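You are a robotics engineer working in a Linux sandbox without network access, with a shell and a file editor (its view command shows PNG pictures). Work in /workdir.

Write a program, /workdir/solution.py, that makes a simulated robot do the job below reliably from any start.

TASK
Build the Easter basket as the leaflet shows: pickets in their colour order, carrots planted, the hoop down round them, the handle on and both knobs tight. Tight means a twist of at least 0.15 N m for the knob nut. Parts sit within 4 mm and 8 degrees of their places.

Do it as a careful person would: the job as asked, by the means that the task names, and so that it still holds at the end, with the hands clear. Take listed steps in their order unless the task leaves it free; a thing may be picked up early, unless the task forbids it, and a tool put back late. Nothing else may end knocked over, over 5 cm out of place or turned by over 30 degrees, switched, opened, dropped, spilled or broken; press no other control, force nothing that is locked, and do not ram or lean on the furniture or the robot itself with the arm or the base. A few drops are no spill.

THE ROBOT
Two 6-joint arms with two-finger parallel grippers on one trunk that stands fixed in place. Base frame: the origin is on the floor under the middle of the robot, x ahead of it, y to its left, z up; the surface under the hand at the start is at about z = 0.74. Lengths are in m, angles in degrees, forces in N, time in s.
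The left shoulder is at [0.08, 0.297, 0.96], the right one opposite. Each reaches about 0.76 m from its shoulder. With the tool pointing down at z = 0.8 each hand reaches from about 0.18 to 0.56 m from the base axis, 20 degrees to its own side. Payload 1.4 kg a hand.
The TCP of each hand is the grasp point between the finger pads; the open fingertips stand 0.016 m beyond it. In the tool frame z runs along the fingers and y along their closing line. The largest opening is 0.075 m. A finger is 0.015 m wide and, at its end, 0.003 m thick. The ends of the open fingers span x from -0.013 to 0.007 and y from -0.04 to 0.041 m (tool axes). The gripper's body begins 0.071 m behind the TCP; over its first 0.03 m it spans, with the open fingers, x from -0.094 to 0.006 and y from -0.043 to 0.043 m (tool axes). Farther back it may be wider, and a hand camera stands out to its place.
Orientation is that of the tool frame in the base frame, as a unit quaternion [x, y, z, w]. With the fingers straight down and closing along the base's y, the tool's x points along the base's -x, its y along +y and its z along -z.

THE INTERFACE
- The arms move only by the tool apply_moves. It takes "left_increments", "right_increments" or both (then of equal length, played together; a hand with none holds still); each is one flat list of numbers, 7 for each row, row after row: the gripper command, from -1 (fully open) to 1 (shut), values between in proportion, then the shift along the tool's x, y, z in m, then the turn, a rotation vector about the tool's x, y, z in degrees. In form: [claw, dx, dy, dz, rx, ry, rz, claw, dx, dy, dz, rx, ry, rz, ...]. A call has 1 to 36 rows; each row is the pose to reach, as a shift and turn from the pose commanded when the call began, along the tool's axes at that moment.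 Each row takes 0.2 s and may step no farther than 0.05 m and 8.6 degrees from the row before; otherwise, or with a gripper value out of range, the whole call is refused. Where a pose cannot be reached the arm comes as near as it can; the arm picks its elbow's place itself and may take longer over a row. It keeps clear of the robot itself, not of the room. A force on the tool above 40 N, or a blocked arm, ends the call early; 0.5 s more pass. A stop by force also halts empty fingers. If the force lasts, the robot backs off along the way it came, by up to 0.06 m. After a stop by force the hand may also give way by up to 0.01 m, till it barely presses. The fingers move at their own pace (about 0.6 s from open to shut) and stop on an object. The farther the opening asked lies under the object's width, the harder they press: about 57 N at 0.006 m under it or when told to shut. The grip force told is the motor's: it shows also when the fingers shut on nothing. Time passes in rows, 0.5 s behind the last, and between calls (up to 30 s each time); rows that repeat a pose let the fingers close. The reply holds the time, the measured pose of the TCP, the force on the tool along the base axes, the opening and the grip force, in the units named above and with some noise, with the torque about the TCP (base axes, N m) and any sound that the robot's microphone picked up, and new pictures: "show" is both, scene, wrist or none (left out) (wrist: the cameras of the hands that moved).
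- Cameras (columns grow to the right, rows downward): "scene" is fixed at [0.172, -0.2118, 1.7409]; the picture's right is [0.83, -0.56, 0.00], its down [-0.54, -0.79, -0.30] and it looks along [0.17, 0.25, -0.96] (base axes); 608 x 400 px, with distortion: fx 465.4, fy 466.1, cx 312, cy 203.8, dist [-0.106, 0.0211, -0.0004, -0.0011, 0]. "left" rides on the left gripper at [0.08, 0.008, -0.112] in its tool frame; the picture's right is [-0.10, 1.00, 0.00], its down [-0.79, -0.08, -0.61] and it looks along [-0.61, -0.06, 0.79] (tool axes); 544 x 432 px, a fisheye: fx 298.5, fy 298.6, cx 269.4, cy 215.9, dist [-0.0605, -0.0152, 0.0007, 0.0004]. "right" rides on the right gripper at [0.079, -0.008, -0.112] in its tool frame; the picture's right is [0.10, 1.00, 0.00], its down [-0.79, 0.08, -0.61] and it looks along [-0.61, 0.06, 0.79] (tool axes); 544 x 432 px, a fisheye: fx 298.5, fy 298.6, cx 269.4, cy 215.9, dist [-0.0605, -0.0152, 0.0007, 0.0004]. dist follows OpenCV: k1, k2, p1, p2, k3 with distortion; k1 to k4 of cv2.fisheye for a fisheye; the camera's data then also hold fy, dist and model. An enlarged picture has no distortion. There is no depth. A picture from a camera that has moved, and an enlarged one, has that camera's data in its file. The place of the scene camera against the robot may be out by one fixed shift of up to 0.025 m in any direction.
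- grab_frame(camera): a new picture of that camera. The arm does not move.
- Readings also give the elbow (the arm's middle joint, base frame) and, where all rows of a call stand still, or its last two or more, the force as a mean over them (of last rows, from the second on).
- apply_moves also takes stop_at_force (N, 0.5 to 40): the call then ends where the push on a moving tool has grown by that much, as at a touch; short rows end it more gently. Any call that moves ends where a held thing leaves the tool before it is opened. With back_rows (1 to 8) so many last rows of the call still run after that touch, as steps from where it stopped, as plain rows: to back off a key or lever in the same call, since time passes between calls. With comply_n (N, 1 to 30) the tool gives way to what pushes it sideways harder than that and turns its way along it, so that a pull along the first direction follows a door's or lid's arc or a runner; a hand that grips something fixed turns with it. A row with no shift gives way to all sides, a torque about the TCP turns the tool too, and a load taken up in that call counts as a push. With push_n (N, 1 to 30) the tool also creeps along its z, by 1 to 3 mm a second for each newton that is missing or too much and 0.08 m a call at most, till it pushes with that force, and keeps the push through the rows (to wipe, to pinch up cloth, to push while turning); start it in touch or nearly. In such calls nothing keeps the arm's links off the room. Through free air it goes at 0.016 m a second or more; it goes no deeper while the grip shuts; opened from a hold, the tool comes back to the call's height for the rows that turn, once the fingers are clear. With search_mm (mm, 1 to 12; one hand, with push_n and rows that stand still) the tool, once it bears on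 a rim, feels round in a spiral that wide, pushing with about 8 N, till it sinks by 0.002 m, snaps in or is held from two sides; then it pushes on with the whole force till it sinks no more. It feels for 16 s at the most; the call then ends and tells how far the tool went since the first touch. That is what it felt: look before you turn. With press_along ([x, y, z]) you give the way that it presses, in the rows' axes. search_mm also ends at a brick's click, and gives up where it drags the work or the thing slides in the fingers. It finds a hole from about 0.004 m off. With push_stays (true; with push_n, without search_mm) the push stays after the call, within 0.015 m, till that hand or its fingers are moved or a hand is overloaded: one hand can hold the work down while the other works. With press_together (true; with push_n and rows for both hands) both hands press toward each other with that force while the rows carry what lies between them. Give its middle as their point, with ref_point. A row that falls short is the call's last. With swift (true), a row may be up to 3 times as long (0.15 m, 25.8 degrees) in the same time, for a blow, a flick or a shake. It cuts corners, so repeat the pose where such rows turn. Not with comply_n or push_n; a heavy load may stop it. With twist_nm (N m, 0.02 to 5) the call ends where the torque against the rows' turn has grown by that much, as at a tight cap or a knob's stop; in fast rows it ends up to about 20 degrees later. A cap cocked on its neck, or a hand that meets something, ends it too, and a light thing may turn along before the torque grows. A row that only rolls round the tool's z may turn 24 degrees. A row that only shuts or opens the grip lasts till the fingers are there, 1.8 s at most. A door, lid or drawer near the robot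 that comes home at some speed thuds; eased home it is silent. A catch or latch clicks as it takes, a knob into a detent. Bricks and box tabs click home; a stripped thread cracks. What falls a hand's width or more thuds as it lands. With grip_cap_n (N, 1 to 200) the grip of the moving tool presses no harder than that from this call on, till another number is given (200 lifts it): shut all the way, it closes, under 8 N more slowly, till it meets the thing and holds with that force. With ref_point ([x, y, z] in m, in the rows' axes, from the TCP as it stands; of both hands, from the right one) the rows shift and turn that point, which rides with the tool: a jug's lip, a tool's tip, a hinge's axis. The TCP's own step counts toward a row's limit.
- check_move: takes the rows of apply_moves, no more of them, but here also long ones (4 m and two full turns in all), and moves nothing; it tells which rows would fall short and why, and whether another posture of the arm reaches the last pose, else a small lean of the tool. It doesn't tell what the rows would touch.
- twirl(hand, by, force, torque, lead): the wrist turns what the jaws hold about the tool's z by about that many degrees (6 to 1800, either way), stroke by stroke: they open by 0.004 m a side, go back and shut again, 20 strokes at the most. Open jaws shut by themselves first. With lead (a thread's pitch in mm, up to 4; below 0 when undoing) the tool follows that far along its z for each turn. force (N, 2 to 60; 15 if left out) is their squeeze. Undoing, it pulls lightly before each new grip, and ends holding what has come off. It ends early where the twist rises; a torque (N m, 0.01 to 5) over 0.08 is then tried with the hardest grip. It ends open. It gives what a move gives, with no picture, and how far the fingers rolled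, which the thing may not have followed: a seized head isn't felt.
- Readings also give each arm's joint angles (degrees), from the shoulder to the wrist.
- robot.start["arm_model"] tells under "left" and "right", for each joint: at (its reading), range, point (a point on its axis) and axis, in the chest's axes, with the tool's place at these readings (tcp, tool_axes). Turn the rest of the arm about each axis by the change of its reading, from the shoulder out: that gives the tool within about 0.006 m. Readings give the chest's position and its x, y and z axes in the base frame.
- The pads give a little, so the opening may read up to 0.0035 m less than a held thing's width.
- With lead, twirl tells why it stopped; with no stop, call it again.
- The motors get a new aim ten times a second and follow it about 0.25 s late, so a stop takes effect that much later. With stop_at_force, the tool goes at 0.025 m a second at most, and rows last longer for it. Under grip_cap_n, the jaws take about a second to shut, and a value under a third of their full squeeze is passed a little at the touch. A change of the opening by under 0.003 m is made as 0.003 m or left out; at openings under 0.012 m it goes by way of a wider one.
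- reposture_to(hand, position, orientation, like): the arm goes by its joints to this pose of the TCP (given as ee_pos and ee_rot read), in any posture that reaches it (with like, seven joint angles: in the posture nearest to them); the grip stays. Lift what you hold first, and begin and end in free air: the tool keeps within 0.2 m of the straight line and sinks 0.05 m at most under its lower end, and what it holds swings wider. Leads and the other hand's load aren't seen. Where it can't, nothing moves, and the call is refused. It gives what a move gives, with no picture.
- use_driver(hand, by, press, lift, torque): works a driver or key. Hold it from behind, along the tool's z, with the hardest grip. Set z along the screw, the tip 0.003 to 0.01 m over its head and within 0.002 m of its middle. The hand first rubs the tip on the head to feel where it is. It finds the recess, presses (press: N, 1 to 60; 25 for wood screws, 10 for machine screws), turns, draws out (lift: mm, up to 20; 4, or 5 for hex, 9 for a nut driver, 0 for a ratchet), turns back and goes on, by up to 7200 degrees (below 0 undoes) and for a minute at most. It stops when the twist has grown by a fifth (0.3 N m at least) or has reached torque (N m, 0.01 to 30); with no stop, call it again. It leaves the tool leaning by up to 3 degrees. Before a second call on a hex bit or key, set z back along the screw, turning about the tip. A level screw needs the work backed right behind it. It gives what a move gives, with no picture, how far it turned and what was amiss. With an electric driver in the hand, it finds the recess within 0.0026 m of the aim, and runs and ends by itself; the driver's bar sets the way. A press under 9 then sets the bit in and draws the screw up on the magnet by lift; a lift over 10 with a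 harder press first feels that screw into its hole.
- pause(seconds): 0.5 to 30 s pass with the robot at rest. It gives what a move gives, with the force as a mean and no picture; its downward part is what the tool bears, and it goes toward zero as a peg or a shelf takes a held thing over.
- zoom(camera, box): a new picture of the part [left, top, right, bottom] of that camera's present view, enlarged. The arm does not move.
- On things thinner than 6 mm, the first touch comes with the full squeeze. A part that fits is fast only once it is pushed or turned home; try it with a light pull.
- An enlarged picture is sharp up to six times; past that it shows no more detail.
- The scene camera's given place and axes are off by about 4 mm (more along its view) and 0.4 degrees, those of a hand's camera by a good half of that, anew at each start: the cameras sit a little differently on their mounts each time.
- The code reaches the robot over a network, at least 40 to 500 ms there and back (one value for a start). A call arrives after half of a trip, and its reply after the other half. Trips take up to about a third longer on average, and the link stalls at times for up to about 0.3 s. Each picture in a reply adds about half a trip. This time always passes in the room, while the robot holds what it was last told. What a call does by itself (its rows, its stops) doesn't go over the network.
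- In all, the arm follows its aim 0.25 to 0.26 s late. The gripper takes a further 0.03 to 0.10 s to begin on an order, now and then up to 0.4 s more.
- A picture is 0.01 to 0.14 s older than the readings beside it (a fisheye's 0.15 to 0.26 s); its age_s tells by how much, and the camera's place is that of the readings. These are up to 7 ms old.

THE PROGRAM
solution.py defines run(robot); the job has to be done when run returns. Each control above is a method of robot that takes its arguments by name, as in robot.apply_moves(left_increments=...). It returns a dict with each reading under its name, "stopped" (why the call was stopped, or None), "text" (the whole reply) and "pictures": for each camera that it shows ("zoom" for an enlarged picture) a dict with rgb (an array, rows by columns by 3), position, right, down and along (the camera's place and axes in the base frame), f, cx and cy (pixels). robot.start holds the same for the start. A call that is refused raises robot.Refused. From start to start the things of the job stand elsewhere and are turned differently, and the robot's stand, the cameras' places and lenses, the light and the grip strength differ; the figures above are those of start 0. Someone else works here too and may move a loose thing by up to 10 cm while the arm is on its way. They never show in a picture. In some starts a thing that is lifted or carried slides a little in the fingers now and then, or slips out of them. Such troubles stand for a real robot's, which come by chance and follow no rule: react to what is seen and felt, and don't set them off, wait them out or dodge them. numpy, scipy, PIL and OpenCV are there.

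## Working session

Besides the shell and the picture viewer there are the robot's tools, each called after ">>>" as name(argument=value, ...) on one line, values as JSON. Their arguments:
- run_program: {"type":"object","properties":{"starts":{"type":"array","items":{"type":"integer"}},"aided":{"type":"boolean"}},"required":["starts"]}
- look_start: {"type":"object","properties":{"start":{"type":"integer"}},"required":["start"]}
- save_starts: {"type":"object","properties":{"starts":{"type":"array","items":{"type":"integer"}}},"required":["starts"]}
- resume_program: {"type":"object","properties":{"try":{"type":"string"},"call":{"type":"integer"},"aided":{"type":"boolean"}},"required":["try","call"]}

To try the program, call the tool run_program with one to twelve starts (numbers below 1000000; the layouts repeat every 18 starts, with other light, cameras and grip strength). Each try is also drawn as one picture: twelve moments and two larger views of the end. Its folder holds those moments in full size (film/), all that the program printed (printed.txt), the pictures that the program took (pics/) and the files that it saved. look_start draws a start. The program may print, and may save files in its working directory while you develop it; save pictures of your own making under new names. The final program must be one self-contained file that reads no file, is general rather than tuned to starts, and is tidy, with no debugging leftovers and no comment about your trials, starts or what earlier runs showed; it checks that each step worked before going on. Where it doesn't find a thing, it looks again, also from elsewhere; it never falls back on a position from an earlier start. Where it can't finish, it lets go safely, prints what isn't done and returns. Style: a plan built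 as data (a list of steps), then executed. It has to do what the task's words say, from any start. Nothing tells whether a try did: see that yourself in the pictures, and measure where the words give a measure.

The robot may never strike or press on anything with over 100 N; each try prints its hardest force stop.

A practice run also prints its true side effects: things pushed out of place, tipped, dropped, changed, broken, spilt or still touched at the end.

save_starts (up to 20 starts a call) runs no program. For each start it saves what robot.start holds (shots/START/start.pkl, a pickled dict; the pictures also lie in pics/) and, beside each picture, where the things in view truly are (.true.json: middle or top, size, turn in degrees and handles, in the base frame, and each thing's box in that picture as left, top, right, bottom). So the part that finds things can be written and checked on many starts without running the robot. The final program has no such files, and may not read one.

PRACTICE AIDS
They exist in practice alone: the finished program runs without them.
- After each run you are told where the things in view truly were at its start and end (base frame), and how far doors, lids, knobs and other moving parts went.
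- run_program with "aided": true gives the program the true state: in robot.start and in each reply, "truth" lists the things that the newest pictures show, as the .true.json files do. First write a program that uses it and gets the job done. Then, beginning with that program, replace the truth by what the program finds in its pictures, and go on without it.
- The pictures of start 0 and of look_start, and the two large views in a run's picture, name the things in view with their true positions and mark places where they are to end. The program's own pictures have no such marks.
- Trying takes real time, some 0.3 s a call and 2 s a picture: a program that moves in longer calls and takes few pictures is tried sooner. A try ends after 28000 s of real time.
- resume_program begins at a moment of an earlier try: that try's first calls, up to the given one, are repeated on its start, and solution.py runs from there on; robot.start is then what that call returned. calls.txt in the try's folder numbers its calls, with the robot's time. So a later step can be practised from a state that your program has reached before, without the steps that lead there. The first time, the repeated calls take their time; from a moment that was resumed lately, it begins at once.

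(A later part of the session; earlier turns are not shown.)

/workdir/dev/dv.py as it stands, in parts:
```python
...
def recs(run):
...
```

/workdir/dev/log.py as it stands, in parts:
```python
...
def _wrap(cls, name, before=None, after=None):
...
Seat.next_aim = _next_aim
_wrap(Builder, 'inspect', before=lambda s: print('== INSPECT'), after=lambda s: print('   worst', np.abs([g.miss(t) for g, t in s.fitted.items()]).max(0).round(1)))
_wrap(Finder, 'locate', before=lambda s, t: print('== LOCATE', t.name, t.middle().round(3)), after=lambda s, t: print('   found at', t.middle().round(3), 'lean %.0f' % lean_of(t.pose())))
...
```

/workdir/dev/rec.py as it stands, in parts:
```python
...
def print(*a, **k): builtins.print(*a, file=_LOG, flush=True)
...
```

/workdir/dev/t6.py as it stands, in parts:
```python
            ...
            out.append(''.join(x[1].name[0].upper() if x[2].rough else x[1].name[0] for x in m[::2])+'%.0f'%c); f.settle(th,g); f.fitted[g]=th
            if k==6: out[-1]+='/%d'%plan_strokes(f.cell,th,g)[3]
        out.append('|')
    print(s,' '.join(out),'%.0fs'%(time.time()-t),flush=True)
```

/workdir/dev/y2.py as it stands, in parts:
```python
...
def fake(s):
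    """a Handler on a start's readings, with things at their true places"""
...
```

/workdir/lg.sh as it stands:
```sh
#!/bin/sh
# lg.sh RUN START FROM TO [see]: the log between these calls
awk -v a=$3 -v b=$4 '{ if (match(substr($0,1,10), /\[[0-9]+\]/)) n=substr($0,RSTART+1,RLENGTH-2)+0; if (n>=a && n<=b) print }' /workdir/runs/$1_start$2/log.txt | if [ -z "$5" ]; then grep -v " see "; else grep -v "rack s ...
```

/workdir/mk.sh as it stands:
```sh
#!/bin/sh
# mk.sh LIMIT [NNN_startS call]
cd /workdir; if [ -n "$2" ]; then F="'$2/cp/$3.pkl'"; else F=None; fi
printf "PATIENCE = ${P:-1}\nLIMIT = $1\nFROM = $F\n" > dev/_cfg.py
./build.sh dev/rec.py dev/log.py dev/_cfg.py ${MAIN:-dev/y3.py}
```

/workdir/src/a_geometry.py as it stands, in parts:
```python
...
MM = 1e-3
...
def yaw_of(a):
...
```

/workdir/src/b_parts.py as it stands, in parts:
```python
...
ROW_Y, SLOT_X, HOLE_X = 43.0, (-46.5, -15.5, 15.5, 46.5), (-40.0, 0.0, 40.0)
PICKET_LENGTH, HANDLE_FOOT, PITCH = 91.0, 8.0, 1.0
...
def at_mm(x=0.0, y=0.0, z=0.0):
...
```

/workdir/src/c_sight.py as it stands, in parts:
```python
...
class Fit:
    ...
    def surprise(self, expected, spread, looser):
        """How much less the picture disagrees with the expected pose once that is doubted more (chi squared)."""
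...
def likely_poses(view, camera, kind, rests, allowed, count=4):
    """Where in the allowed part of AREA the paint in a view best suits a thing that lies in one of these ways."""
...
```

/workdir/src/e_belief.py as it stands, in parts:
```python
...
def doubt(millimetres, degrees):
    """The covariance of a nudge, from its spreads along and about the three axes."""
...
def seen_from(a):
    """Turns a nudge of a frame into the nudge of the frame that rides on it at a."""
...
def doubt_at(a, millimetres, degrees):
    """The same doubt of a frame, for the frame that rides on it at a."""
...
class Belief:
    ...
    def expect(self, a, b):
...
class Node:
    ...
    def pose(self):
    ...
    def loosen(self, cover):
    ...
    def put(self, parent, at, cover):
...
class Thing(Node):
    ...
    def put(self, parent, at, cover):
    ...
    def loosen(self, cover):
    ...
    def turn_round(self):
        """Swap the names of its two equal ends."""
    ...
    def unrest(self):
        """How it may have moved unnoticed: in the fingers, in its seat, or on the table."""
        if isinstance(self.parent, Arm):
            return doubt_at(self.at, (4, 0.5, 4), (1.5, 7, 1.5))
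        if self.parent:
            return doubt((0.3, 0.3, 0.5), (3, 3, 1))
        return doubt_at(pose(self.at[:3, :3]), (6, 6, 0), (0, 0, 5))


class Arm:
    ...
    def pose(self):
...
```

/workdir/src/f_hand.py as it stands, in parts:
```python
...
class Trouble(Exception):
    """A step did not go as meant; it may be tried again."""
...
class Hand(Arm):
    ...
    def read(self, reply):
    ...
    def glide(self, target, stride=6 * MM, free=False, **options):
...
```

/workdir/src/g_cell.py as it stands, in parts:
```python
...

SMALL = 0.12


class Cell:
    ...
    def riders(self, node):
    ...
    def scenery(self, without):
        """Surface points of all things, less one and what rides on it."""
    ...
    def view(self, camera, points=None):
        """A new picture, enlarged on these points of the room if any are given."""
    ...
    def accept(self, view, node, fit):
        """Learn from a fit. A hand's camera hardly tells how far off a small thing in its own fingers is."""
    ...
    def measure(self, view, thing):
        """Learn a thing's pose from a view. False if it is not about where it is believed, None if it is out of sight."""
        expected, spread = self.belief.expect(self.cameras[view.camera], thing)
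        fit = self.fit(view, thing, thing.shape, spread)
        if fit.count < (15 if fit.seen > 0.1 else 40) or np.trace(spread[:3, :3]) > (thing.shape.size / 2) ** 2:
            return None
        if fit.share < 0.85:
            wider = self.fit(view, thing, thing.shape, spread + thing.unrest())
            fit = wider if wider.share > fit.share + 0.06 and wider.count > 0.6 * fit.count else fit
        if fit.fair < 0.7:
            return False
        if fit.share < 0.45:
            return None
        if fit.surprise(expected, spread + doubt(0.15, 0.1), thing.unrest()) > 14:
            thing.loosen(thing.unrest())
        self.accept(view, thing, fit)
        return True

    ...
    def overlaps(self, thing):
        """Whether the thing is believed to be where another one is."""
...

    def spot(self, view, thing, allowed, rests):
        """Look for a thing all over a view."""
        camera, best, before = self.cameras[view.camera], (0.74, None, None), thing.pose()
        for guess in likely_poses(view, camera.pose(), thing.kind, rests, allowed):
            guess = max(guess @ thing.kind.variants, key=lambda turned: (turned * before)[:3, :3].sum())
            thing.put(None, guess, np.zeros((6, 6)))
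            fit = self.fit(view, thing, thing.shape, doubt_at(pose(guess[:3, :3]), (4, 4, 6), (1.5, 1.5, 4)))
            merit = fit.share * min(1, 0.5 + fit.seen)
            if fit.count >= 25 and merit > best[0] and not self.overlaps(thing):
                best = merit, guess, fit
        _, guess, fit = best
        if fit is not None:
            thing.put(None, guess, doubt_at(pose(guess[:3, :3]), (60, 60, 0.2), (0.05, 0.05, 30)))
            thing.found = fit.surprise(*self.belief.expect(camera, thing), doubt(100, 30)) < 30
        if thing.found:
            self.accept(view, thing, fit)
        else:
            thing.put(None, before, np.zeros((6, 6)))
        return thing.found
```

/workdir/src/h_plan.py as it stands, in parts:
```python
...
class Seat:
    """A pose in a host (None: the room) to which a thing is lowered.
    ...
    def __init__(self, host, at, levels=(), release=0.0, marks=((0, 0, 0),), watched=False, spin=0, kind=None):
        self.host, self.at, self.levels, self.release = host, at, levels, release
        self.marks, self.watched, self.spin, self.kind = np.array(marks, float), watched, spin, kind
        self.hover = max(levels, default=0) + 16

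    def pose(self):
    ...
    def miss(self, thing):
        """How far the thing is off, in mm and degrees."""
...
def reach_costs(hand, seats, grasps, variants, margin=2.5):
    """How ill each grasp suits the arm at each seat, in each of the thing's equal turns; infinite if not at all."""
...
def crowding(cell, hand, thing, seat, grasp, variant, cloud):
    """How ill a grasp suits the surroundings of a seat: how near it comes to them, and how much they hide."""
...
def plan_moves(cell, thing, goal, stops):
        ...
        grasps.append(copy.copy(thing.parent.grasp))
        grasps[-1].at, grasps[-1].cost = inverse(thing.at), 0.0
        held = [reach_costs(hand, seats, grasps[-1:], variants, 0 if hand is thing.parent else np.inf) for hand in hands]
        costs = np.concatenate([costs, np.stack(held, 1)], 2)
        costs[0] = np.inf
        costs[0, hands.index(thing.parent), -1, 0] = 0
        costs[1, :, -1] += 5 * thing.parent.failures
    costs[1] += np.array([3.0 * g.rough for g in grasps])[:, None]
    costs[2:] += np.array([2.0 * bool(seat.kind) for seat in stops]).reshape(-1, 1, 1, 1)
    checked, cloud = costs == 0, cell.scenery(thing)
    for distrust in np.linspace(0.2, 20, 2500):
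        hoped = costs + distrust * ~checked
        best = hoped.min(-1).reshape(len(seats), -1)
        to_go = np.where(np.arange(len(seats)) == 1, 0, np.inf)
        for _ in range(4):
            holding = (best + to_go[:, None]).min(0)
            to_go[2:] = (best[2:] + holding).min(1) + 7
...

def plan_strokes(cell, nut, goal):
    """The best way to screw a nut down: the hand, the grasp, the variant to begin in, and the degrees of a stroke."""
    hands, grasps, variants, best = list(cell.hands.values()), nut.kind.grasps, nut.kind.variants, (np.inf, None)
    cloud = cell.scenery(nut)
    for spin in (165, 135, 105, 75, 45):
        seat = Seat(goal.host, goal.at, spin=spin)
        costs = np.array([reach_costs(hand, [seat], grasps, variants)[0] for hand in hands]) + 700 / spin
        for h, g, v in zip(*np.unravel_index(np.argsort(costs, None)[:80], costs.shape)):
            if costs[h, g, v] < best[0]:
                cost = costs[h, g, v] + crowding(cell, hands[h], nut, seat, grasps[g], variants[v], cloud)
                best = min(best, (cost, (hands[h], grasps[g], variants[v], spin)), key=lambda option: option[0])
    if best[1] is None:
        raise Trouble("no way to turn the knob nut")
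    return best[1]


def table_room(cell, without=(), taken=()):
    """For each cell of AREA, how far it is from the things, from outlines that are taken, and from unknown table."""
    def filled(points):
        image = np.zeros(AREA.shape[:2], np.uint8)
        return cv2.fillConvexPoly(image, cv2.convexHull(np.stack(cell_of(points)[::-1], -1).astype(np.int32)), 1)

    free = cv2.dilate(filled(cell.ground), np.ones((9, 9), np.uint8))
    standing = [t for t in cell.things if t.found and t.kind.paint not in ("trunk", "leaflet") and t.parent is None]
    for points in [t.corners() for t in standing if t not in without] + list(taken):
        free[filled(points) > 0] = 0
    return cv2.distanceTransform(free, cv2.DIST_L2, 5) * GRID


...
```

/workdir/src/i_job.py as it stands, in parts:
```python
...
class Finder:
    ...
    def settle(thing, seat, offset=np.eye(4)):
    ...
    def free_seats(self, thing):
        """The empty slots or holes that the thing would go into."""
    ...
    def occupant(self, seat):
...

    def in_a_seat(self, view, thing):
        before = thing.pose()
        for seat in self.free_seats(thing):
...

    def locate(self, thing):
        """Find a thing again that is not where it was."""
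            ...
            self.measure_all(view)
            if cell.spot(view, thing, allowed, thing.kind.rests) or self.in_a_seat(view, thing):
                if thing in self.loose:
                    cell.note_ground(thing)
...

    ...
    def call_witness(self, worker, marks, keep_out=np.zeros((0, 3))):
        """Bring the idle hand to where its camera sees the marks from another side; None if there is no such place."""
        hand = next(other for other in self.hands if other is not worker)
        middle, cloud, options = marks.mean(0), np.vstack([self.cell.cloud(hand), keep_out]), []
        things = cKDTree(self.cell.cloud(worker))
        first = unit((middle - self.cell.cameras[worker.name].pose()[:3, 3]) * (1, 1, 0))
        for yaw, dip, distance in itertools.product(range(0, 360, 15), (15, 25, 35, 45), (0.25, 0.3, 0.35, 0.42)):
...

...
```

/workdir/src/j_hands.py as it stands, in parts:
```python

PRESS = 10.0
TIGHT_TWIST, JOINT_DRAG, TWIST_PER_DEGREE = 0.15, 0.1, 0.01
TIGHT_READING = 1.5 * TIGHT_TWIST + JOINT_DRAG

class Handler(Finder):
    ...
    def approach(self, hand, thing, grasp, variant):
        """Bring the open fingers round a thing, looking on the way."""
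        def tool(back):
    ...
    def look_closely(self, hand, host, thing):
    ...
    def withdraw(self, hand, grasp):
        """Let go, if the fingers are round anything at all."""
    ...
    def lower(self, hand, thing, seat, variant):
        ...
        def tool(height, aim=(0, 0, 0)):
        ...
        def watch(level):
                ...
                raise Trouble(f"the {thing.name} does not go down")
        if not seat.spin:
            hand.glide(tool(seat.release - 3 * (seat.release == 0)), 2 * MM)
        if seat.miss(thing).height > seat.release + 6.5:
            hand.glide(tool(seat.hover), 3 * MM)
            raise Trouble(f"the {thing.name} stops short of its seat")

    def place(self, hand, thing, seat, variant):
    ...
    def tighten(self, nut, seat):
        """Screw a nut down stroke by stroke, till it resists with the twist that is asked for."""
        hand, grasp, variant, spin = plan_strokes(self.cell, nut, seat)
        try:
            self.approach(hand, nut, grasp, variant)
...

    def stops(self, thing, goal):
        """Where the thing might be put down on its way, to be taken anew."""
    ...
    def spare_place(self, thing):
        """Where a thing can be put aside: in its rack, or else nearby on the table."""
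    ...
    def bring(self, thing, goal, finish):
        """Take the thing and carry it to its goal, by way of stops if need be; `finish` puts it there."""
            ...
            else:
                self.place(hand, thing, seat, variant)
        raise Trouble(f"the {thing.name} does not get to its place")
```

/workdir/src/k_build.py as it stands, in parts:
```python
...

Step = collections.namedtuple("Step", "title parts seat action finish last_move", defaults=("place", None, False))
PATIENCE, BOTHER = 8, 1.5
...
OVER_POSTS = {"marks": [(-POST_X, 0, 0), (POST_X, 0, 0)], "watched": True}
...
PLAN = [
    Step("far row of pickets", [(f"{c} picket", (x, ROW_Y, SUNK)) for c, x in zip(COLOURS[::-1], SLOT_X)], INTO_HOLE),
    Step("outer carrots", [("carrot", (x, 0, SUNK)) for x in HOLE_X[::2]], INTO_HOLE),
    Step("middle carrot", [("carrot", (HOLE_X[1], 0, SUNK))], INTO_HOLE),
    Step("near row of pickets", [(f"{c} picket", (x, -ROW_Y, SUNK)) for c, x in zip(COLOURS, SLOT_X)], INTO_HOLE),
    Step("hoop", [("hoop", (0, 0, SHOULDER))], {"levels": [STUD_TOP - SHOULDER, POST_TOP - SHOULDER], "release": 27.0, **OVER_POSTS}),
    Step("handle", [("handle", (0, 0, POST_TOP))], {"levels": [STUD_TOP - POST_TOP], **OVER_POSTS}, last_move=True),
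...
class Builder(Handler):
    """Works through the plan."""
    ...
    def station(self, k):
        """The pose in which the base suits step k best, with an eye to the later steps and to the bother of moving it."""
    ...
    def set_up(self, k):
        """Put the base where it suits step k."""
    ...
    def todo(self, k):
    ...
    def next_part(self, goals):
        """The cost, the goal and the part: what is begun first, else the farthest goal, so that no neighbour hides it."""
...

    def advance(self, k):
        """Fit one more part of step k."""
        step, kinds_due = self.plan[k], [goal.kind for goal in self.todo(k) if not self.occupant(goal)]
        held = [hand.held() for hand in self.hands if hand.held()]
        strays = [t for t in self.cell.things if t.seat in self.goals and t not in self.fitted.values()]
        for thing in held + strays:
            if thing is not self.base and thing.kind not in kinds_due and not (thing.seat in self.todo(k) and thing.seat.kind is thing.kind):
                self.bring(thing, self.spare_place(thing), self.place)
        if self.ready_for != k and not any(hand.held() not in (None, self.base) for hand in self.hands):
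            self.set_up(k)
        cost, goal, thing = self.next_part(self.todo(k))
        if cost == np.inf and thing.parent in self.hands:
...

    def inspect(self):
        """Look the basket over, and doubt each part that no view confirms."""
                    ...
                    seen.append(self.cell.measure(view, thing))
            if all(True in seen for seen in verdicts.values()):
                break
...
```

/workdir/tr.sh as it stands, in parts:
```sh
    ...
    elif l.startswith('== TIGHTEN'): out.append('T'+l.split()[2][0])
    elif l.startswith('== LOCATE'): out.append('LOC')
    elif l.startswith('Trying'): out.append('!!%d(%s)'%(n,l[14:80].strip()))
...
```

```bash
cd /workdir; cat > /tmp/e1.py <<'EOF'
import sys; sys.path.insert(0,'dev'); from ed import sub
s=open('src/h_plan.py').read()
a=s.index('def plan_strokes'); b=s.index('def table_room')
s=s[:a]+'''def plan_touch(cell, thing, grasps, spin=0):
    """The best way to work on a thing that stays in its seat: the cost, the hand, the grasp and the variant."""
    hands, variants, cloud = list(cell.hands.values()), thing.kind.variants, cell.scenery(thing)
    seat, best = Seat(thing.seat.host, thing.seat.at, spin=spin), (np.inf, None, None, None)
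    costs = np.array([reach_costs(hand, [seat], grasps, variants)[0] for hand in hands])
    for h, g, v in zip(*np.unravel_index(np.argsort(costs, None)[:80], costs.shape)):
        if costs[h, g, v] < best[0]:
            cost = costs[h, g, v] + crowding(cell, hands[h], thing, seat, grasps[g], variants[v], cloud)
            best = min(best, (cost, hands[h], grasps[g], variants[v]), key=lambda way: way[0])
    return best


'''+s[b:]
open('src/h_plan.py','w').write(s)
sub('j','''        hand, grasp, variant, spin = plan_strokes(self.cell, nut, seat)
''','''        ways = [(*plan_touch(self.cell, nut, nut.kind.grasps, spin), spin) for spin in (165, 135, 105, 75, 45)]
        _, hand, grasp, variant, spin = min(ways, key=lambda way: way[0] + 700 / way[-1])
        if not hand:
            raise Trouble("no way to turn the knob nut")
''')
sub('dev/t6.py',"            if k==6: out[-1]+='/%d'%plan_strokes(f.cell,th,g)[3]\n","")
EOF
python3 /tmp/e1.py; cat dev/dv.py dev/y2.py | head -50
cat > dev/t7.py <<'EOF'
from dv import *
exec(open('dev/y2.py').read()); JOB=lambda r:Builder(r,PLAN)
for s in map(int,sys.argv[1:]):
    f=fake(s); t=time.time(); out=[]
    for k,(step,goals) in enumerate(zip(PLAN[:5],f.seats)):
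        st=Seat(None,f.station(k))
        if np.abs(st.miss(f.base)).max()>0.1 and k==4: out.append('moved')
        f.base.at=st.at
        if k==4:
            out.append('%.2f %.2f %.0f'%(*st.at[:2,3],yaw_of(st.at)))
            for p in f.pickets:
                c,h,g,v=plan_touch(f.cell,p,[g for g in p.kind.grasps if not g.rough]); out.append('%s%.0f'%(h.name[0] if h else '',c))
            break
        while todo:=f.todo(k):
            c,g,th=f.next_part(todo); f.settle(th,g); f.fitted[g]=th
    print(s,' '.join(out),'%.0fs'%(time.time()-t),flush=True)
EOF
(OMP_NUM_THREADS=1 python3 dev/t7.py 0 1 2 3 4 5 6 7 8 > /tmp/a.txt 2>&1 & OMP_NUM_THREADS=1 python3 dev/t7.py 9 10 11 12 13 14 15 16 17 > /tmp/b.txt 2>&1; wait); cat /tmp/a.txt /tmp/b.txt
```

```text
import glob,pickle,json,sys,time
for f in sorted(glob.glob('/workdir/src/[a-y]_*.py')): exec(compile(open(f).read(),f,'exec'),globals())
from PIL import Image
sys.path.insert(0,"/workdir"); from sheet import sheet
np.set_printoptions(precision=4,suppress=True,linewidth=170)
def xload(run): return [l for l in pickle.load(open(run+'/log.pkl','rb')) if l[0]=='pic']
def rd(r,h): return pose(Rotation.from_quat(r[h+'_ee_rot']).as_matrix(),r[h+'_ee_pos'])
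def cam_spread(place,dp,da):
    """covariance of object nudges from a camera error dp (m), da (deg) about a point 0.13 ahead"""
    J=np.array([gap(place,shift(0,0,.13)@nudged(np.eye(4),e*1e-5)@shift(0,0,-.13)@place)/1e-5 for e in np.eye(6)]).T
    return J@np.diag([dp]*3+[da*DEG]*3)**2@J.T
def draw(view,items,k=2,gain=1.25):
    im=cv2.resize(np.clip(view.rgb*gain,0,255).astype(np.uint8),None,fx=k,fy=k,interpolation=cv2.INTER_CUBIC)
    for sh,place,oth,col in items:
        o=Outline(view,sh,place,oth,5000)
        for p in o.pixel: cv2.circle(im,tuple((((p+.5)*k-.5)*16).round().astype(int).tolist()),10,col,-1,cv2.LINE_AA,4)
    return im
def recs(run):
    out=[];f=open(f'/workdir/runs/{run}/rec.pkl','rb')
    while True:
        try: out.append(pickle.load(f))
        except EOFError: return out
def jac(h,q):
    L=links(h,q);ax=[2,1,1,1,0,2];p=L[-1][:3,3]
    return np.array([np.r_[np.cross(L[j][:3,ax[j]],p-L[j][:3,3]),L[j][:3,ax[j]]] for j in range(6)]).T
def history(run,h):
    R=recs(run);aim=told_pose(R[0][2],h);out=[]
    for n,(m,kw,r) in enumerate(R):
        path=[]
        if m=='apply_moves' and h+'_increments' in kw:
            rows=np.array(kw[h+'_increments']).reshape(-1,7)
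            path=[joints_for(h,nudged(aim,np.r_[w[1:4],w[4:]*DEG])) for w in rows]
            aim=nudged(aim,np.r_[rows[-1,1:4],rows[-1,4:]*DEG])
        if h+'_ee_pos' in r and h+'_force' in r:
            q=joints_for(h,told_pose(r,h));tau=jac(h,q).T@np.r_[r[h+'_force'],r[h+'_moment']]
            out.append(dict(n=n,q=q,c=joints_for(h,aim),tau=tau,path=path,t=r['clock'],r=r,m=m,kw=kw))
    return out
import resource; resource.setrlimit(resource.RLIMIT_AS,(3<<30,3<<30))
import types
def fake(s):
    """a Handler on a start's readings, with things at their true places"""
    r = types.SimpleNamespace(start=pickle.load(open(f'/workdir/shots/{s}/start.pkl', 'rb')))
    from ts import truth
    f = JOB(r); T = truth(s)
    for t, n in zip(f.loose, ('base', 'rack', 'crack', 'hoop', 'handle', 'nut0', 'nut1')): t.put(None, T[n], doubt(1, 1))
    for t in f.cell.things[2:]: t.found = True
    todo = list(f.pickets)
    for seat, c in zip(f.rack_slots, ("yellow", "blue", "yellow", "blue", "lilac", "pink", "pink", "lilac")):
        p = next(p for p in todo if p.name.startswith(c)); todo.remove(p); f.settle(p, seat)
    f.cell.note_ground(*f.loose)
0 0.44 -0.00 105 l1 l4 l4 r1 r4 l4 r4 l1 27s
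1 0.38 -0.08 90 l1 r4 r4 l1 r1 r4 r4 r1 39s
2 0.35 -0.06 105 l1 r4 r4 l1 r1 r4 r4 r1 102s
3 0.36 -0.12 -150 r1 r4 r4 r1 l1 r4 r4 r4 48s
4 0.54 0.15 180 l1 l4 l4 l5 l4 l4 l4 l1 41s
5 0.41 0.04 169 l1 l4 l4 l1 l4 l4 l4 l4 34s
6 0.50 0.01 180 r1 r4 r4 r5 l4 l4 l4 l1 45s
7 0.42 0.03 -90 r1 l4 l4 l1 l1 l4 l4 r1 21s
8 0.46 0.02 90 l1 l4 l4 r1 r4 l5 l4 l1 21s
9 0.48 0.01 90 r4 l4 r4 r1 l1 l6 l5 l4 62s
10 moved 0.47 -0.02 75 r1 l4 r4 r1 l1 r4 r5 r5 54s
11 0.40 0.02 -120 r1 l4 r4 l1 l1 r4 r4 r1 21s
12 0.40 -0.11 90 l1 r4 r4 l4 r1 r4 r4 r1 30s
13 0.47 0.15 90 l1 l4 l4 l1 l2 l4 l4 r4 26s
14 0.41 -0.00 -75 l1 l4 r4 l1 r1 l4 l4 r1 25s
15 0.38 -0.04 135 l1 r4 r4 l1 r1 r4 l4 r1 33s
16 0.42 -0.15 -105 r1 r4 r4 r4 l3 r4 r4 r1 55s
17 0.43 0.03 45 l1 l4 l4 r1 r1 r4 r4 l4 33s
```

```bash
cd /workdir; cat > /tmp/e2.py <<'EOF'
import sys; sys.path.insert(0,'dev'); from ed import sub
# --- riders vouch for their host; seats compete with the table in spot
sub('g','''        if fit.fair < 0.7:
            return False
''','''        if fit.fair < 0.7:
            votes = [self.measure(view, rider) for rider in self.riders(thing) if rider.found]
            return None if votes.count(True) > votes.count(False) + 1 else False
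''')
s=open('src/g_cell.py').read()
a=s.index('    def spot(')
s=s[:a]+'''    def spot(self, view, thing, allowed, rests, seats=()):
        """Look for a thing all over a view: on the table, and in these seats or part of the way into them."""
        def suppose(seat, at):
            thing.put(seat and seat.host, at, CAUGHT if seat else doubt_at(pose(at[:3, :3]), (60, 60, 0.2), (0.05, 0.05, 30)))
            thing.seat = seat
            return self.belief.expect(camera, thing)

        camera, best, before = self.cameras[view.camera], (0.74, None), thing.pose()
        guesses = [(None, max(at @ thing.kind.variants, key=lambda turned: (turned * before)[:3, :3].sum()))
                   for at in likely_poses(view, camera.pose(), thing.kind, rests, allowed)]
        guesses += [(seat, seat.at @ at_mm(z=z)) for seat in seats if seat.host.found for z in np.arange(0, max(seat.levels), 6)]
        for seat, at in guesses:
            expected, spread = suppose(seat, at)
            fit = self.fit(view, thing, thing.shape, spread if seat else doubt_at(pose(at[:3, :3]), (4, 4, 6), (1.5, 1.5, 4)))
            merit = fit.share * min(1, 0.5 + fit.seen) + 0.04 * bool(seat) - 0.02 * bool(seat and at[2, 3] > seat.at[2, 3])
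            if (fit.count >= 25 and merit > best[0] and not self.overlaps(thing)
                    and fit.surprise(expected, spread, doubt(100, 30)) < 30):
                best = merit, fit, seat, at
        thing.put(None, before, np.zeros((6, 6)))
        if best[1]:
            suppose(*best[2:])
            self.accept(view, thing, best[1])
            thing.found = True
        return thing.found
'''
s=s.replace("SMALL = 0.12\n","SMALL = 0.12\nCAUGHT = doubt((0.5, 0.5, 3), (3, 3, 1))\n")
open('src/g_cell.py','w').write(s)
s=open('src/i_job.py').read()
a=s.index('    def in_a_seat'); b=s.index('    def locate')
s=s[:a]+s[b:]
open('src/i_job.py','w').write(s)
sub('i','if cell.spot(view, thing, allowed, thing.kind.rests) or self.in_a_seat(view, thing):\n                if thing in self.loose:',
        'if cell.spot(view, thing, allowed, thing.kind.rests, self.free_seats(thing)):\n                if thing in self.loose and not thing.seat:')
sub('i','''        hand = next(other for other in self.hands if other is not worker)
''','''        hand = next(other for other in self.hands if other is not worker)
        if hand.held():
            return None
''')
sub('e','return doubt((0.3, 0.3, 0.5), (3, 3, 1))','return doubt((0.3, 0.3, 1.5), (3, 3, 1))')
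# --- strict final depth
sub('j','''        if not seat.spin:
            hand.glide(tool(seat.release - 3 * (seat.release == 0)), 2 * MM)
        if seat.miss(thing).height > seat.release + 6.5:
            hand.glide(tool(seat.hover), 3 * MM)
            raise Trouble(f"the {thing.name} stops short of its seat")
''','''        for push in (3, 4, 6):
            if not seat.spin:
                hand.glide(tool(seat.release - push * (seat.release == 0)), 2 * MM)
            if seat.miss(thing).height < seat.release + seat.leeway:
                return
            thing.loosen(thing.unrest() / 10)
            watch(seat.release)
        hand.glide(tool(seat.hover), 3 * MM)
        raise Trouble(f"the {thing.name} stops short of its seat")
''')
sub('h','''        self.hover = max(levels, default=0) + 16
''','''        self.hover, self.leeway = max(levels, default=0) + 16, 3.3 if host and not release else 6.5
        self.failures = 0
''')
sub('h','np.array([2.0 * bool(seat.kind) for seat in stops])','np.array([2.0 * bool(seat.kind) + 5 * seat.failures for seat in stops])')
sub('j','''            else:
                self.place(hand, thing, seat, variant)
''','''            else:
                seat.failures += 1
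                self.place(hand, thing, seat, variant)
                seat.failures -= 1
''')
sub('j','''    def stops(self, thing, goal):''','''    def overhang(self, picket):
        """How far (mm) the tip of a planted picket may lie outward of upright."""
        place, spread = self.cell.belief.expect(self.base, picket)
        tip = at_mm(z=PICKET_LENGTH)
        sideways = seen_from(tip)[1]
        return (abs((place @ tip)[1, 3]) + 2 * np.sqrt(sideways @ spread @ sideways)) / MM - ROW_Y

    def straighten(self, picket):
        """Push a planted picket upright with the outer one of the open fingers."""
        seat = picket.seat
        _, hand, grasp, variant = plan_touch(self.cell, picket, [g for g in picket.kind.grasps if not g.rough])
        if hand:
            inward = at_mm(y=-np.sign(seat.at[1, 3]) * ((grasp.open - grasp.width) / 2 + 0.5))
            try:
                self.approach(hand, picket, grasp, variant)
                hand.glide(seat.pose() @ inward @ (picket.kind.variants[0 if picket.at[0, 0] > 0 else 1]) @ variant @ grasp.at, 1.5 * MM)
            finally:
                self.withdraw(hand, grasp)
            self.settle(picket, seat)
            picket.loosen(SWAY)
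            self.look_closely(hand, seat.host, picket)

    def stops(self, thing, goal):''')
sub('j',"(picket.kind.variants[0 if picket.at[0, 0] > 0 else 1]) @ variant","variant")
sub('j','''        seat = picket.seat
        _, hand''','''        seat = picket.seat
        if picket.at[0, 0] < 0:
            picket.turn_round()
        _, hand''')
sub('j','PRESS = 10.0\n','PRESS = 10.0\nSWAY = doubt(0, (3, 0, 0))\n')
sub('k','"title parts seat action finish last_move", defaults=("place", None, False))','"title parts seat action finish prepare last_move", defaults=("place", None, None, False))')
sub('k','"release": 27.0, **OVER_POSTS}),','"release": 27.0, **OVER_POSTS},\n         prepare="straighten_pickets"),')
sub('k','''    def advance(self, k):
        """Fit one more part of step k."""
        step, kinds_due = self.plan[k], [goal.kind for goal in self.todo(k) if not self.occupant(goal)]
        held = [hand.held() for hand in self.hands if hand.held()]
        strays = [t for t in self.cell.things if t.seat in self.goals and t not in self.fitted.values()]
        for thing in held + strays:
            if thing is not self.base and thing.kind not in kinds_due and not (thing.seat in self.todo(k) and thing.seat.kind is thing.kind):
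                self.bring(thing, self.spare_place(thing), self.place)
        if self.ready_for != k and not any(hand.held() not in (None, self.base) for hand in self.hands):
            self.set_up(k)
''','''    def clear_away(self, goals=()):
        """Put aside the parts that are in a hand or astray in the basket, unless these goals can use them."""
        held = [hand.held() for hand in self.hands if hand.held() not in (None, self.base)]
        strays = [t for t in self.cell.things if t.seat in self.goals and t not in self.fitted.values()]
        for thing in held + strays:
            if not any(goal.kind is thing.kind and self.occupant(goal) in (None, thing) for goal in goals):
                self.bring(thing, self.spare_place(thing), self.place)

    def straighten_pickets(self):
        """A picket that leans outward in its slot would catch the hoop."""
        for picket in self.pickets:
            picket.loosen(SWAY)
        self.inspect(thorough=True)
        for picket in self.pickets * 2:
            if self.overhang(picket) > 2.5:
                self.clear_away()
                self.straighten(picket)

    def advance(self, k):
        """Fit one more part of step k."""
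        step = self.plan[k]
        self.clear_away(self.todo(k))
        if self.ready_for != k and not any(hand.held() not in (None, self.base) for hand in self.hands):
            self.set_up(k)
        if step.prepare:
            getattr(self, step.prepare)()
''')
sub('k','def inspect(self):','def inspect(self, thorough=False):')
sub('k','if all(True in seen for seen in verdicts.values()):','if all(True in seen for seen in verdicts.values()) and not thorough:')
sub('dev/log.py',"_wrap(Builder, 'inspect', before=lambda s: print('== INSPECT'), after=lambda s: print('   worst', np.abs([g.miss(t) for g, t in s.fitted.items()]).max(0).round(1)))",
"""_wrap(Builder, 'inspect', before=lambda s, **k: print('== INSPECT'), after=lambda s, **k: print('   worst', np.abs([g.miss(t) for g, t in s.fitted.items()]).max(0).round(1), np.round([s.overhang(p) for p in s.pickets], 1) if k else ''))
_wrap(Handler, 'straighten', before=lambda s, t: print('== NUDGE', t.name, '%.1f' % s.overhang(t)), after=lambda s, t: print('   now %.1f' % s.overhang(t)))""")
sub('tr.sh',"    elif l.startswith('== LOCATE')","    elif l.startswith('== NUDGE'): out.append('N%.0f'%float(l.split()[-1]))\n    elif l.startswith('== LOCATE')")
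EOF
python3 /tmp/e2.py; grep -n "def turn_round" -A8 src/e_belief.py | head -3; ls runs/041_start54/cp runs/041_start67/cp | tr '\n' ' '; P=3 ./mk.sh 12 041_start54 287
```

```text
116:    def turn_round(self):
117-        """Swap the names of its two equal ends."""
118-        signs = np.array([-1, -1, 1, -1, -1, 1])
runs/041_start54/cp: 122.pkl 145.pkl 167.pkl 19.pkl 192.pkl 216.pkl 238.pkl 259.pkl 287.pkl 321.pkl 56.pkl 75.pkl 95.pkl  runs/041_start67/cp: 100.pkl 132.pkl 155.pkl 179.pkl 19.pkl 214.pkl 235.pkl 254.pkl 274.pkl 297.pkl 330.pkl 55.pkl 75.pkl 
```

>>> resume_program(try="041_start54", call=287)

```text
start 54: the program ran to its end; ended at 622 s after 38 calls; force stops 0; side effects: none; picture: runs/042_start54/film.png
truly, at the start (base frame, m): basket base middle [0.502, -0.021, 0.816], turned 167.0 degrees; pink picket middle [0.472, 0.298, 0.791], turned -92.0 degrees; yellow picket middle [0.426, 0.248, 0.791], turned -92.0 degrees; blue picket middle [0.384, 0.301, 0.791], turned -92.0 degrees; lilac picket middle [0.516, 0.297, 0.791], turned -92.0 degrees; lilac picket middle [0.47, 0.246, 0.791], turned -92.0 degrees; blue picket middle [0.428, 0.3, 0.791], turned -92.0 degrees; yellow picket middle [0.382, 0.249, 0.791], turned -92.0 degrees; pink picket middle [0.514, 0.245, 0.791], turned -92.0 degrees; felt carrot middle [0.264, 0.226, 0.798], turned -96.0 degrees; felt carrot middle [0.258, 0.171, 0.798], turned -96.0 degrees; felt carrot middle [0.253, 0.115, 0.798], turned -96.0 degrees; basket hoop middle [0.487, -0.214, 0.747], turned -142.0 degrees; basket handle middle [0.332, -0.064, 0.757], turned 73.0 degrees; knob nut middle [0.299, -0.285, 0.752], turned -61.0 degrees; knob nut middle [0.382, 0.107,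 0.752], turned 103.0 degrees
truly, at the end (base frame, m): basket base middle [0.467, 0.092, 0.816], turned -105.0 degrees; pink picket middle [0.44, 0.148, 0.792], turned 75.0 degrees; yellow picket middle [0.427, 0.119, 0.791], turned -105.0 degrees; blue picket middle [0.513, 0.096, 0.791], turned 75.0 degrees; lilac picket middle [0.523, 0.125, 0.791], turned 75.0 degrees; lilac picket middle [0.414, 0.058, 0.791], turned -105.0 degrees; blue picket middle [0.42, 0.089, 0.791], turned -105.0 degrees; yellow picket middle [0.507, 0.065, 0.791], turned 75.0 degrees; pink picket middle [0.497, 0.036, 0.791], turned -105.0 degrees; felt carrot middle [0.467, 0.091, 0.798], turned 59.0 degrees; felt carrot middle [0.478, 0.13, 0.798], turned 165.0 degrees; felt carrot middle [0.456, 0.053, 0.798], turned -72.0 degrees; basket hoop middle [0.487, -0.214, 0.747], turned -142.0 degrees; basket handle middle [0.332, -0.064, 0.757], turned 73.0 degrees; knob nut middle [0.299, -0.285, 0.752], turned -61.0 degrees; knob nut middle [0.382, 0.107, 0.752], turned 103.0 degrees
fitted 11 calls 325 real 108 busy 73
```

```bash
cd /workdir; ./lg.sh 042 54 0 400 | cut -c1-170 | head -60
```

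```text
== INSPECT
[288] t527 r travel [0.435 -0.009 0.992] err [0.3 -1.7 -1.3 0. 0.2 0.3] F [1.4 -0.4 -0.2] w 74.9 0.0
[291] t530 l travel [0.32 0.122 1.005] err [-0.1 0.1 -2. 0.1 0.4 0.1] F [-0.8 1.8 -1.8] w 74.9 0.0
 worst [1. 0.8 3.1 5.7 0.7] 
CHECKPOINT 293 fitted 11 real 12
== INSPECT
[294] t535 r travel [0.435 -0.008 0.992] err [3.1 -0.3 2.2 0.3 -0.2 -0.6] F [-3.2 -0.9 0.1] w 74.9 0.0
[297] t537 l travel [0.32 0.123 1.005] err [0.6 -0.5 -0.7 0.1 -0. 0.] F [1.3 -0.7 2.] w 74.9 0.0
 worst [1.4 0.9 2.4 5.6 0.7] [-3.3 5.6 0.4 0.6 0.2 6.4 6.1 5.4]
== NUDGE yellow picket 5.6
[300] t543 r travel [0.25 -0.45 1.] err [1.4 0.1 1.7 -0.3 -0. -0.1] F [2.7 0.1 1.8] w 74.9 0.1
[301] t547 l travel [0.513 0.059 0.868] err [18.9 -10.5 -4.5 5.1 1. -0.1] F [-7.4 3.6 -1.1] w 18.6 0.0
[304] t549 l grip 19 F [2.6 -2.2 0.6] w 18.6 0.1
[305] t552 l glide z154.7 err [1.1 0.2 -1.6 0. -0.2 0.] F [0.9 -0.2 -0.4] w 18.6 0.1
Trying again: out of reach.
CHECKPOINT 305 fitted 11 real 33
== INSPECT
[306] t559 r travel [0.339 0.019 1.005] err [0.4 -0.6 -0.3 0.1 0.2 -0.] F [1.2 0.7 0.1] w 74.9 0.1
[309] t565 l travel [0.412 0.178 0.992] err [0.2 0.2 0.8 0.2 0.3 -0.2] F [1.9 0.2 1.] w 74.9 0.2
 worst [1.1 0.6 2.4 4.2 0.6] [-3.1 6.1 0.4 0.4 0.5 6.4 6.2 5.5]
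== NUDGE yellow picket 6.1
[312] t570 r travel [0.25 -0.45 1.] err [-0.1 0.7 -0.9 0.1 0. -0.2] F [-0.7 1. -0.8] w 74.9 0.0
[313] t574 l travel [0.518 0.073 0.866] err [4.5 -0.4 -15. -0.2 -0. -0.1] F [4.5 -3.1 -0.7] w 19.0 0.1
[316] t576 l grip 19 F [-5. 2.8 -0.5] w 19.0 0.0
[317] t579 l glide z154.2 err [0.4 -1.3 0.1 0.1 0. -0.3] F [5.7 -2.7 1.1] w 19.0 0.1
Trying again: out of reach.
CHECKPOINT 317 fitted 11 real 61
== INSPECT
[318] t586 r travel [0.464 -0.063 1.005] err [3.2 -0.6 1.2 0.7 -0.3 -0.3] F [-0.2 0.3 0.6] w 74.9 0.1
[321] t595 l travel [0.366 0.082 0.992] err [1.5 0.3 2.3 0.2 -0.4 -0.7] F [-0.6 -0.2 1.8] w 74.9 0.0
 worst [1. 0.5 3. 5.1 0.5] [-3.3 6. 0.4 0.5 0.3 6.2 6. 6.2]
== NUDGE yellow picket 6.0
[324] t601 r travel [0.25 -0.45 1.] err [1.7 1.5 0.7 -0.3 0. -0.4] F [1. -0.4 -0.3] w 74.9 0.1
Trying again: no free way.
[325] t622 l travel [0.25 0.45 1.] err [-0.1 -0.3 -0.7 -0.3 0.5 -0.] F [-2.7 -3.4 -3.1] w 74.9 0.0
```

```bash
cd /workdir; cat > /tmp/q.py <<'EOF'
from dv import *
R=recs('042_start54')
for n in (13,14,15,16,17,18,26,27,28):
    m,kw,r=R[n]
    if 'left_joint angles' in r and m=='apply_moves': print(n+287,m,len(kw.get('left_increments',[]))//7,r['left_joint angles'],r['left_force'],r['left_moment'],r['stopped'],[l for l in r['text'].split('\n') if 'row' in l])
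EOF
cp /tmp/q.py dev/q6.py; python3 dev/q6.py; cat src/d_arm.py | sed -n 1,54p; ./lg.sh 042 54 288 293 see | grep -v "base share\|hoop\|handle\|nut" | cut -c1-100 | head -50
```

```text
300 apply_moves 0 [44.8, -26.7, 0.0, 131.7, 22.9, 113.5, 19.5] [0.5, -0.4, 1.8] [0.02, 0.03, 0.03] None []
301 apply_moves 18 [25.4, 66.0, 0.0, 28.4, 81.7, 94.7, 100.5] [-7.4, 3.6, -1.1] [-0.17, -0.42, -0.03] None []
303 apply_moves 1 [25.5, 66.5, 0.0, 28.1, 81.3, 94.9, 100.6] [7.4, -3.6, -0.3] [0.0, 0.06, 0.04] None []
304 apply_moves 1 [25.6, 66.5, 0.0, 28.0, 81.3, 94.9, 100.6] [2.6, -2.2, 0.6] [-0.02, 0.03, 0.01] None []
305 apply_moves 8 [25.8, 59.0, 0.0, 34.9, 78.0, 94.6, 100.8] [0.9, -0.2, -0.4] [0.04, -0.05, -0.02] None []
313 apply_moves 16 [26.9, 67.1, 0.0, 28.1, 81.9, 74.7, -77.5] [4.5, -3.1, -0.7] [-0.04, -0.1, 0.03] None []
315 apply_moves 1 [26.9, 67.0, 0.0, 26.4, 80.8, 74.7, -77.6] [-7.6, 4.0, -0.3] [-0.14, -0.16, 0.04] None []


# ---------------------------------------------------------------- the arms' geometry

SHOULDER_AT = {"left": np.array([0.06, 0.3, 0.96]), "right": np.array([0.06, -0.3, 0.96])}
UPPER_ARM, FOREARM, FOREARM_BEND = 0.264, np.hypot(0.245, 0.06), np.arctan2(0.245, 0.06) / DEG
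WRIST_LINK, HAND_LENGTH, CRANK = 0.074, 0.1663, 0.044
JOINT_LOW = np.array([-140, -88, -180, -88, -88, -118])
JOINT_HIGH = np.array([140, 118, 175, 88, 88, 118])


def links(hand, q):
    """The frames of the six joints and of the tool, at joint angles q (degrees)."""
    steps = (pose(None, SHOULDER_AT[hand]) @ about("z", q[0]), shift(0.02) @ about("y", q[1]),
             shift(z=UPPER_ARM) @ about("y", q[2] - 90), shift(0.245, 0, 0.06) @ about("y", q[3] - 90),
             shift(z=-WRIST_LINK) @ about("x", q[4]), about("z", q[5]), shift(-CRANK, 0, -HAND_LENGTH) @ DOWN)
    return list(itertools.accumulate(steps, np.matmul))


def tool_at(hand, q):
    return links(hand, q)[-1]


def levers(hand, q):
    """The torque that each joint bears for a force and a moment at the TCP."""
    *frames, tool = links(hand, q)
    axes = np.array([frame[:3, k] for frame, k in zip(frames, (2, 1, 1, 1, 0, 2))])
    return np.c_[np.cross(axes, tool[:3, 3] - np.array(frames)[:, :3, 3]), axes]


def joints_for(hand, tools):
    """Joint angles for one tool pose or a stack of them; too far a pose gives an overstretched elbow."""
    x, y, z, p = (tools[..., :3, k] for k in range(4))
    wrist = p - HAND_LENGTH * z - CRANK * x - SHOULDER_AT[hand]
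    swing = np.arctan2(wrist[..., 1], wrist[..., 0])
    out = np.stack([np.cos(swing), np.sin(swing), 0 * swing], -1)
    side = np.stack([-np.sin(swing), np.cos(swing), 0 * swing], -1)
    pitch = np.arctan2(-(z * out).sum(-1), -z[..., 2])
    r = np.hypot(wrist[..., 0], wrist[..., 1]) - 0.02 + WRIST_LINK * np.sin(pitch)
    h = wrist[..., 2] + WRIST_LINK * np.cos(pitch)
    cosine = (r * r + h * h - UPPER_ARM ** 2 - FOREARM ** 2) / (2 * UPPER_ARM * FOREARM)
    bend = np.arccos(np.clip(cosine, -1, 1))
    shoulder = np.arctan2(r, h) - np.arctan2(FOREARM * np.sin(bend), UPPER_ARM + FOREARM * np.cos(bend))
    elbow = bend + (90 - FOREARM_BEND) * DEG
    q = [swing, shoulder, elbow - np.maximum(cosine - 1, 0), pitch + np.pi - shoulder - elbow,
         np.arcsin(np.clip((z * side).sum(-1), -1, 1)), np.arctan2(-(x * side).sum(-1), (y * side).sum(-1))]
    return np.stack(q, -1) / DEG


def slack_of(q):
    """Degrees left to the nearest joint limit; toward the stretched elbow, 2 mm of reach count as a degree."""
    bend = (q[..., 2] - 90 + FOREARM_BEND) * DEG
    stretch = np.where(bend > 0, 1 - np.cos(bend), bend) * UPPER_ARM * FOREARM / (UPPER_ARM + FOREARM)
    return np.minimum(np.minimum(q - JOINT_LOW, JOINT_HIGH - q).min(-1), stretch / (2 * MM) - 0.6)
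[288] t527 r travel [0.435 -0.009 0.992] err [0.3 -1.7 -1.3 0. 0.2 0.3] F [1.4 -0.4 -0.2] w 74.9 0.0
 [290] see r lilac picket share 1.00/1.00 n 29 moved [-0.1 0.1 -0. 0. -0. -0.1]
 [290] see r blue picket share 0.96/0.96 n 52 moved [-0.1 0.1 -0. -0. -0. 0.1]
 [290] see r yellow picket share 1.00/1.00 n 42 moved [0. -0. -0.1 -0.1 -0.1 -0.]
 [290] see r pink picket share 0.97/0.97 n 29 moved [0. 0. -0.1 -0. 0. 0.1]
 [290] see r carrot share 0.35/0.43 n 36 moved [-0.1 0.1 1.4 -1.5 -0.7 -0.]
 [290] see r carrot share 0.99/0.99 n 36 moved [0.1 -0. 1.1 -4.3 -1.4 -0.]
 [290] see r carrot share 0.85/0.85 n 18 moved [-0.2 -1.1 3.1 3. -1.6 0.]
 [290] see r carrot share 0.84/0.84 n 17 moved [-0.2 -0.3 1.3 2.6 -3.8 0.1]
 [290] see r pink picket share 1.00/1.00 n 29 moved [0.1 -0. 0.1 0. 0. -0.1]
 [290] see r yellow picket share 1.00/1.00 n 70 moved [0. -0. -0. 0.1 -0. 0.1]
 [290] see r blue picket share 1.00/1.00 n 16 moved [-0. -0.1 0. 0. -0. -0.]
[291] t530 l travel [0.32 0.122 1.005] err [-0.1 0.1 -2. 0.1 0.4 0.1] F [-0.8 1.8 -1.8] w 74.9 0.0
 [293] see l lilac picket share 0.98/0.98 n 71 moved [0.2 -0.1 0.1 -0. -0.1 -0.]
 [293] see l blue picket share 1.00/1.00 n 67 moved [0.3 -0.1 0.1 0. -0.1 0.]
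 [293] see l yellow picket share 1.00/1.00 n 61 moved [0.1 -0.1 0.2 0.1 0. 0.]
 [293] see l pink picket share 0.98/0.98 n 60 moved [-0.2 0.1 0.2 -0. 0. -0.1]
 [293] see l carrot share 0.89/0.89 n 43 moved [0.7 0.9 2.2 1.5 -0.7 0.]
 [293] see l carrot share 0.93/0.93 n 41 moved [0.1 -0.6 2.4 0.3 2.4 0.]
 [293] see l carrot share 0.95/0.95 n 48 moved [-0. 0.2 -0.3 0.8 0. 0.]
 [293] see l pink picket share 1.00/1.00 n 18 moved [0.1 -0. -0. -0. -0.1 -0.]
 [293] see l yellow picket share 1.00/1.00 n 55 moved [-0. 0. 0. 0. 0. -0.]
 [293] see l blue picket share 1.00/1.00 n 54 moved [-0.1 -0. 0. -0. 0.1 0.1]
 [293] see l lilac picket share 0.99/0.99 n 21 moved [-0.2 -0.1 0. -0. 0.1 -0.]
 worst [1. 0.8 3.1 5.7 0.7] 
CHECKPOINT 293 fitted 11 real 12
== INSPECT
```

```bash
cd /workdir; python3 sheet.py v/a.png 3 0.66 runs/042_start54/ov/290.jpg runs/042_start54/ov/293.jpg runs/042_start54/ov/302.jpg runs/042_start54/ov/314.jpg runs/042_start54/film/*11*  2>&1 | tail -1; ls runs/042_start54/film runs/042_start54/ov | tr '\n' ' '
```

```text
runs/042_start54/film: 00_0s.png 01_24s.png 02_64s.png 03_93s.png 04_125s.png 05_161s.png 06_207s.png 07_266s.png 08_336s.png 09_419s.png 10_524s.png 11_622s.png  runs/042_start54/ov: 289.jpg 290.jpg 292.jpg 293.jpg 295.jpg 296.jpg 298.jpg 299.jpg 302.jpg 307.jpg 308.jpg 310.jpg 311.jpg 314.jpg 319.jpg 320.jpg 322.jpg 323.jpg 
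```

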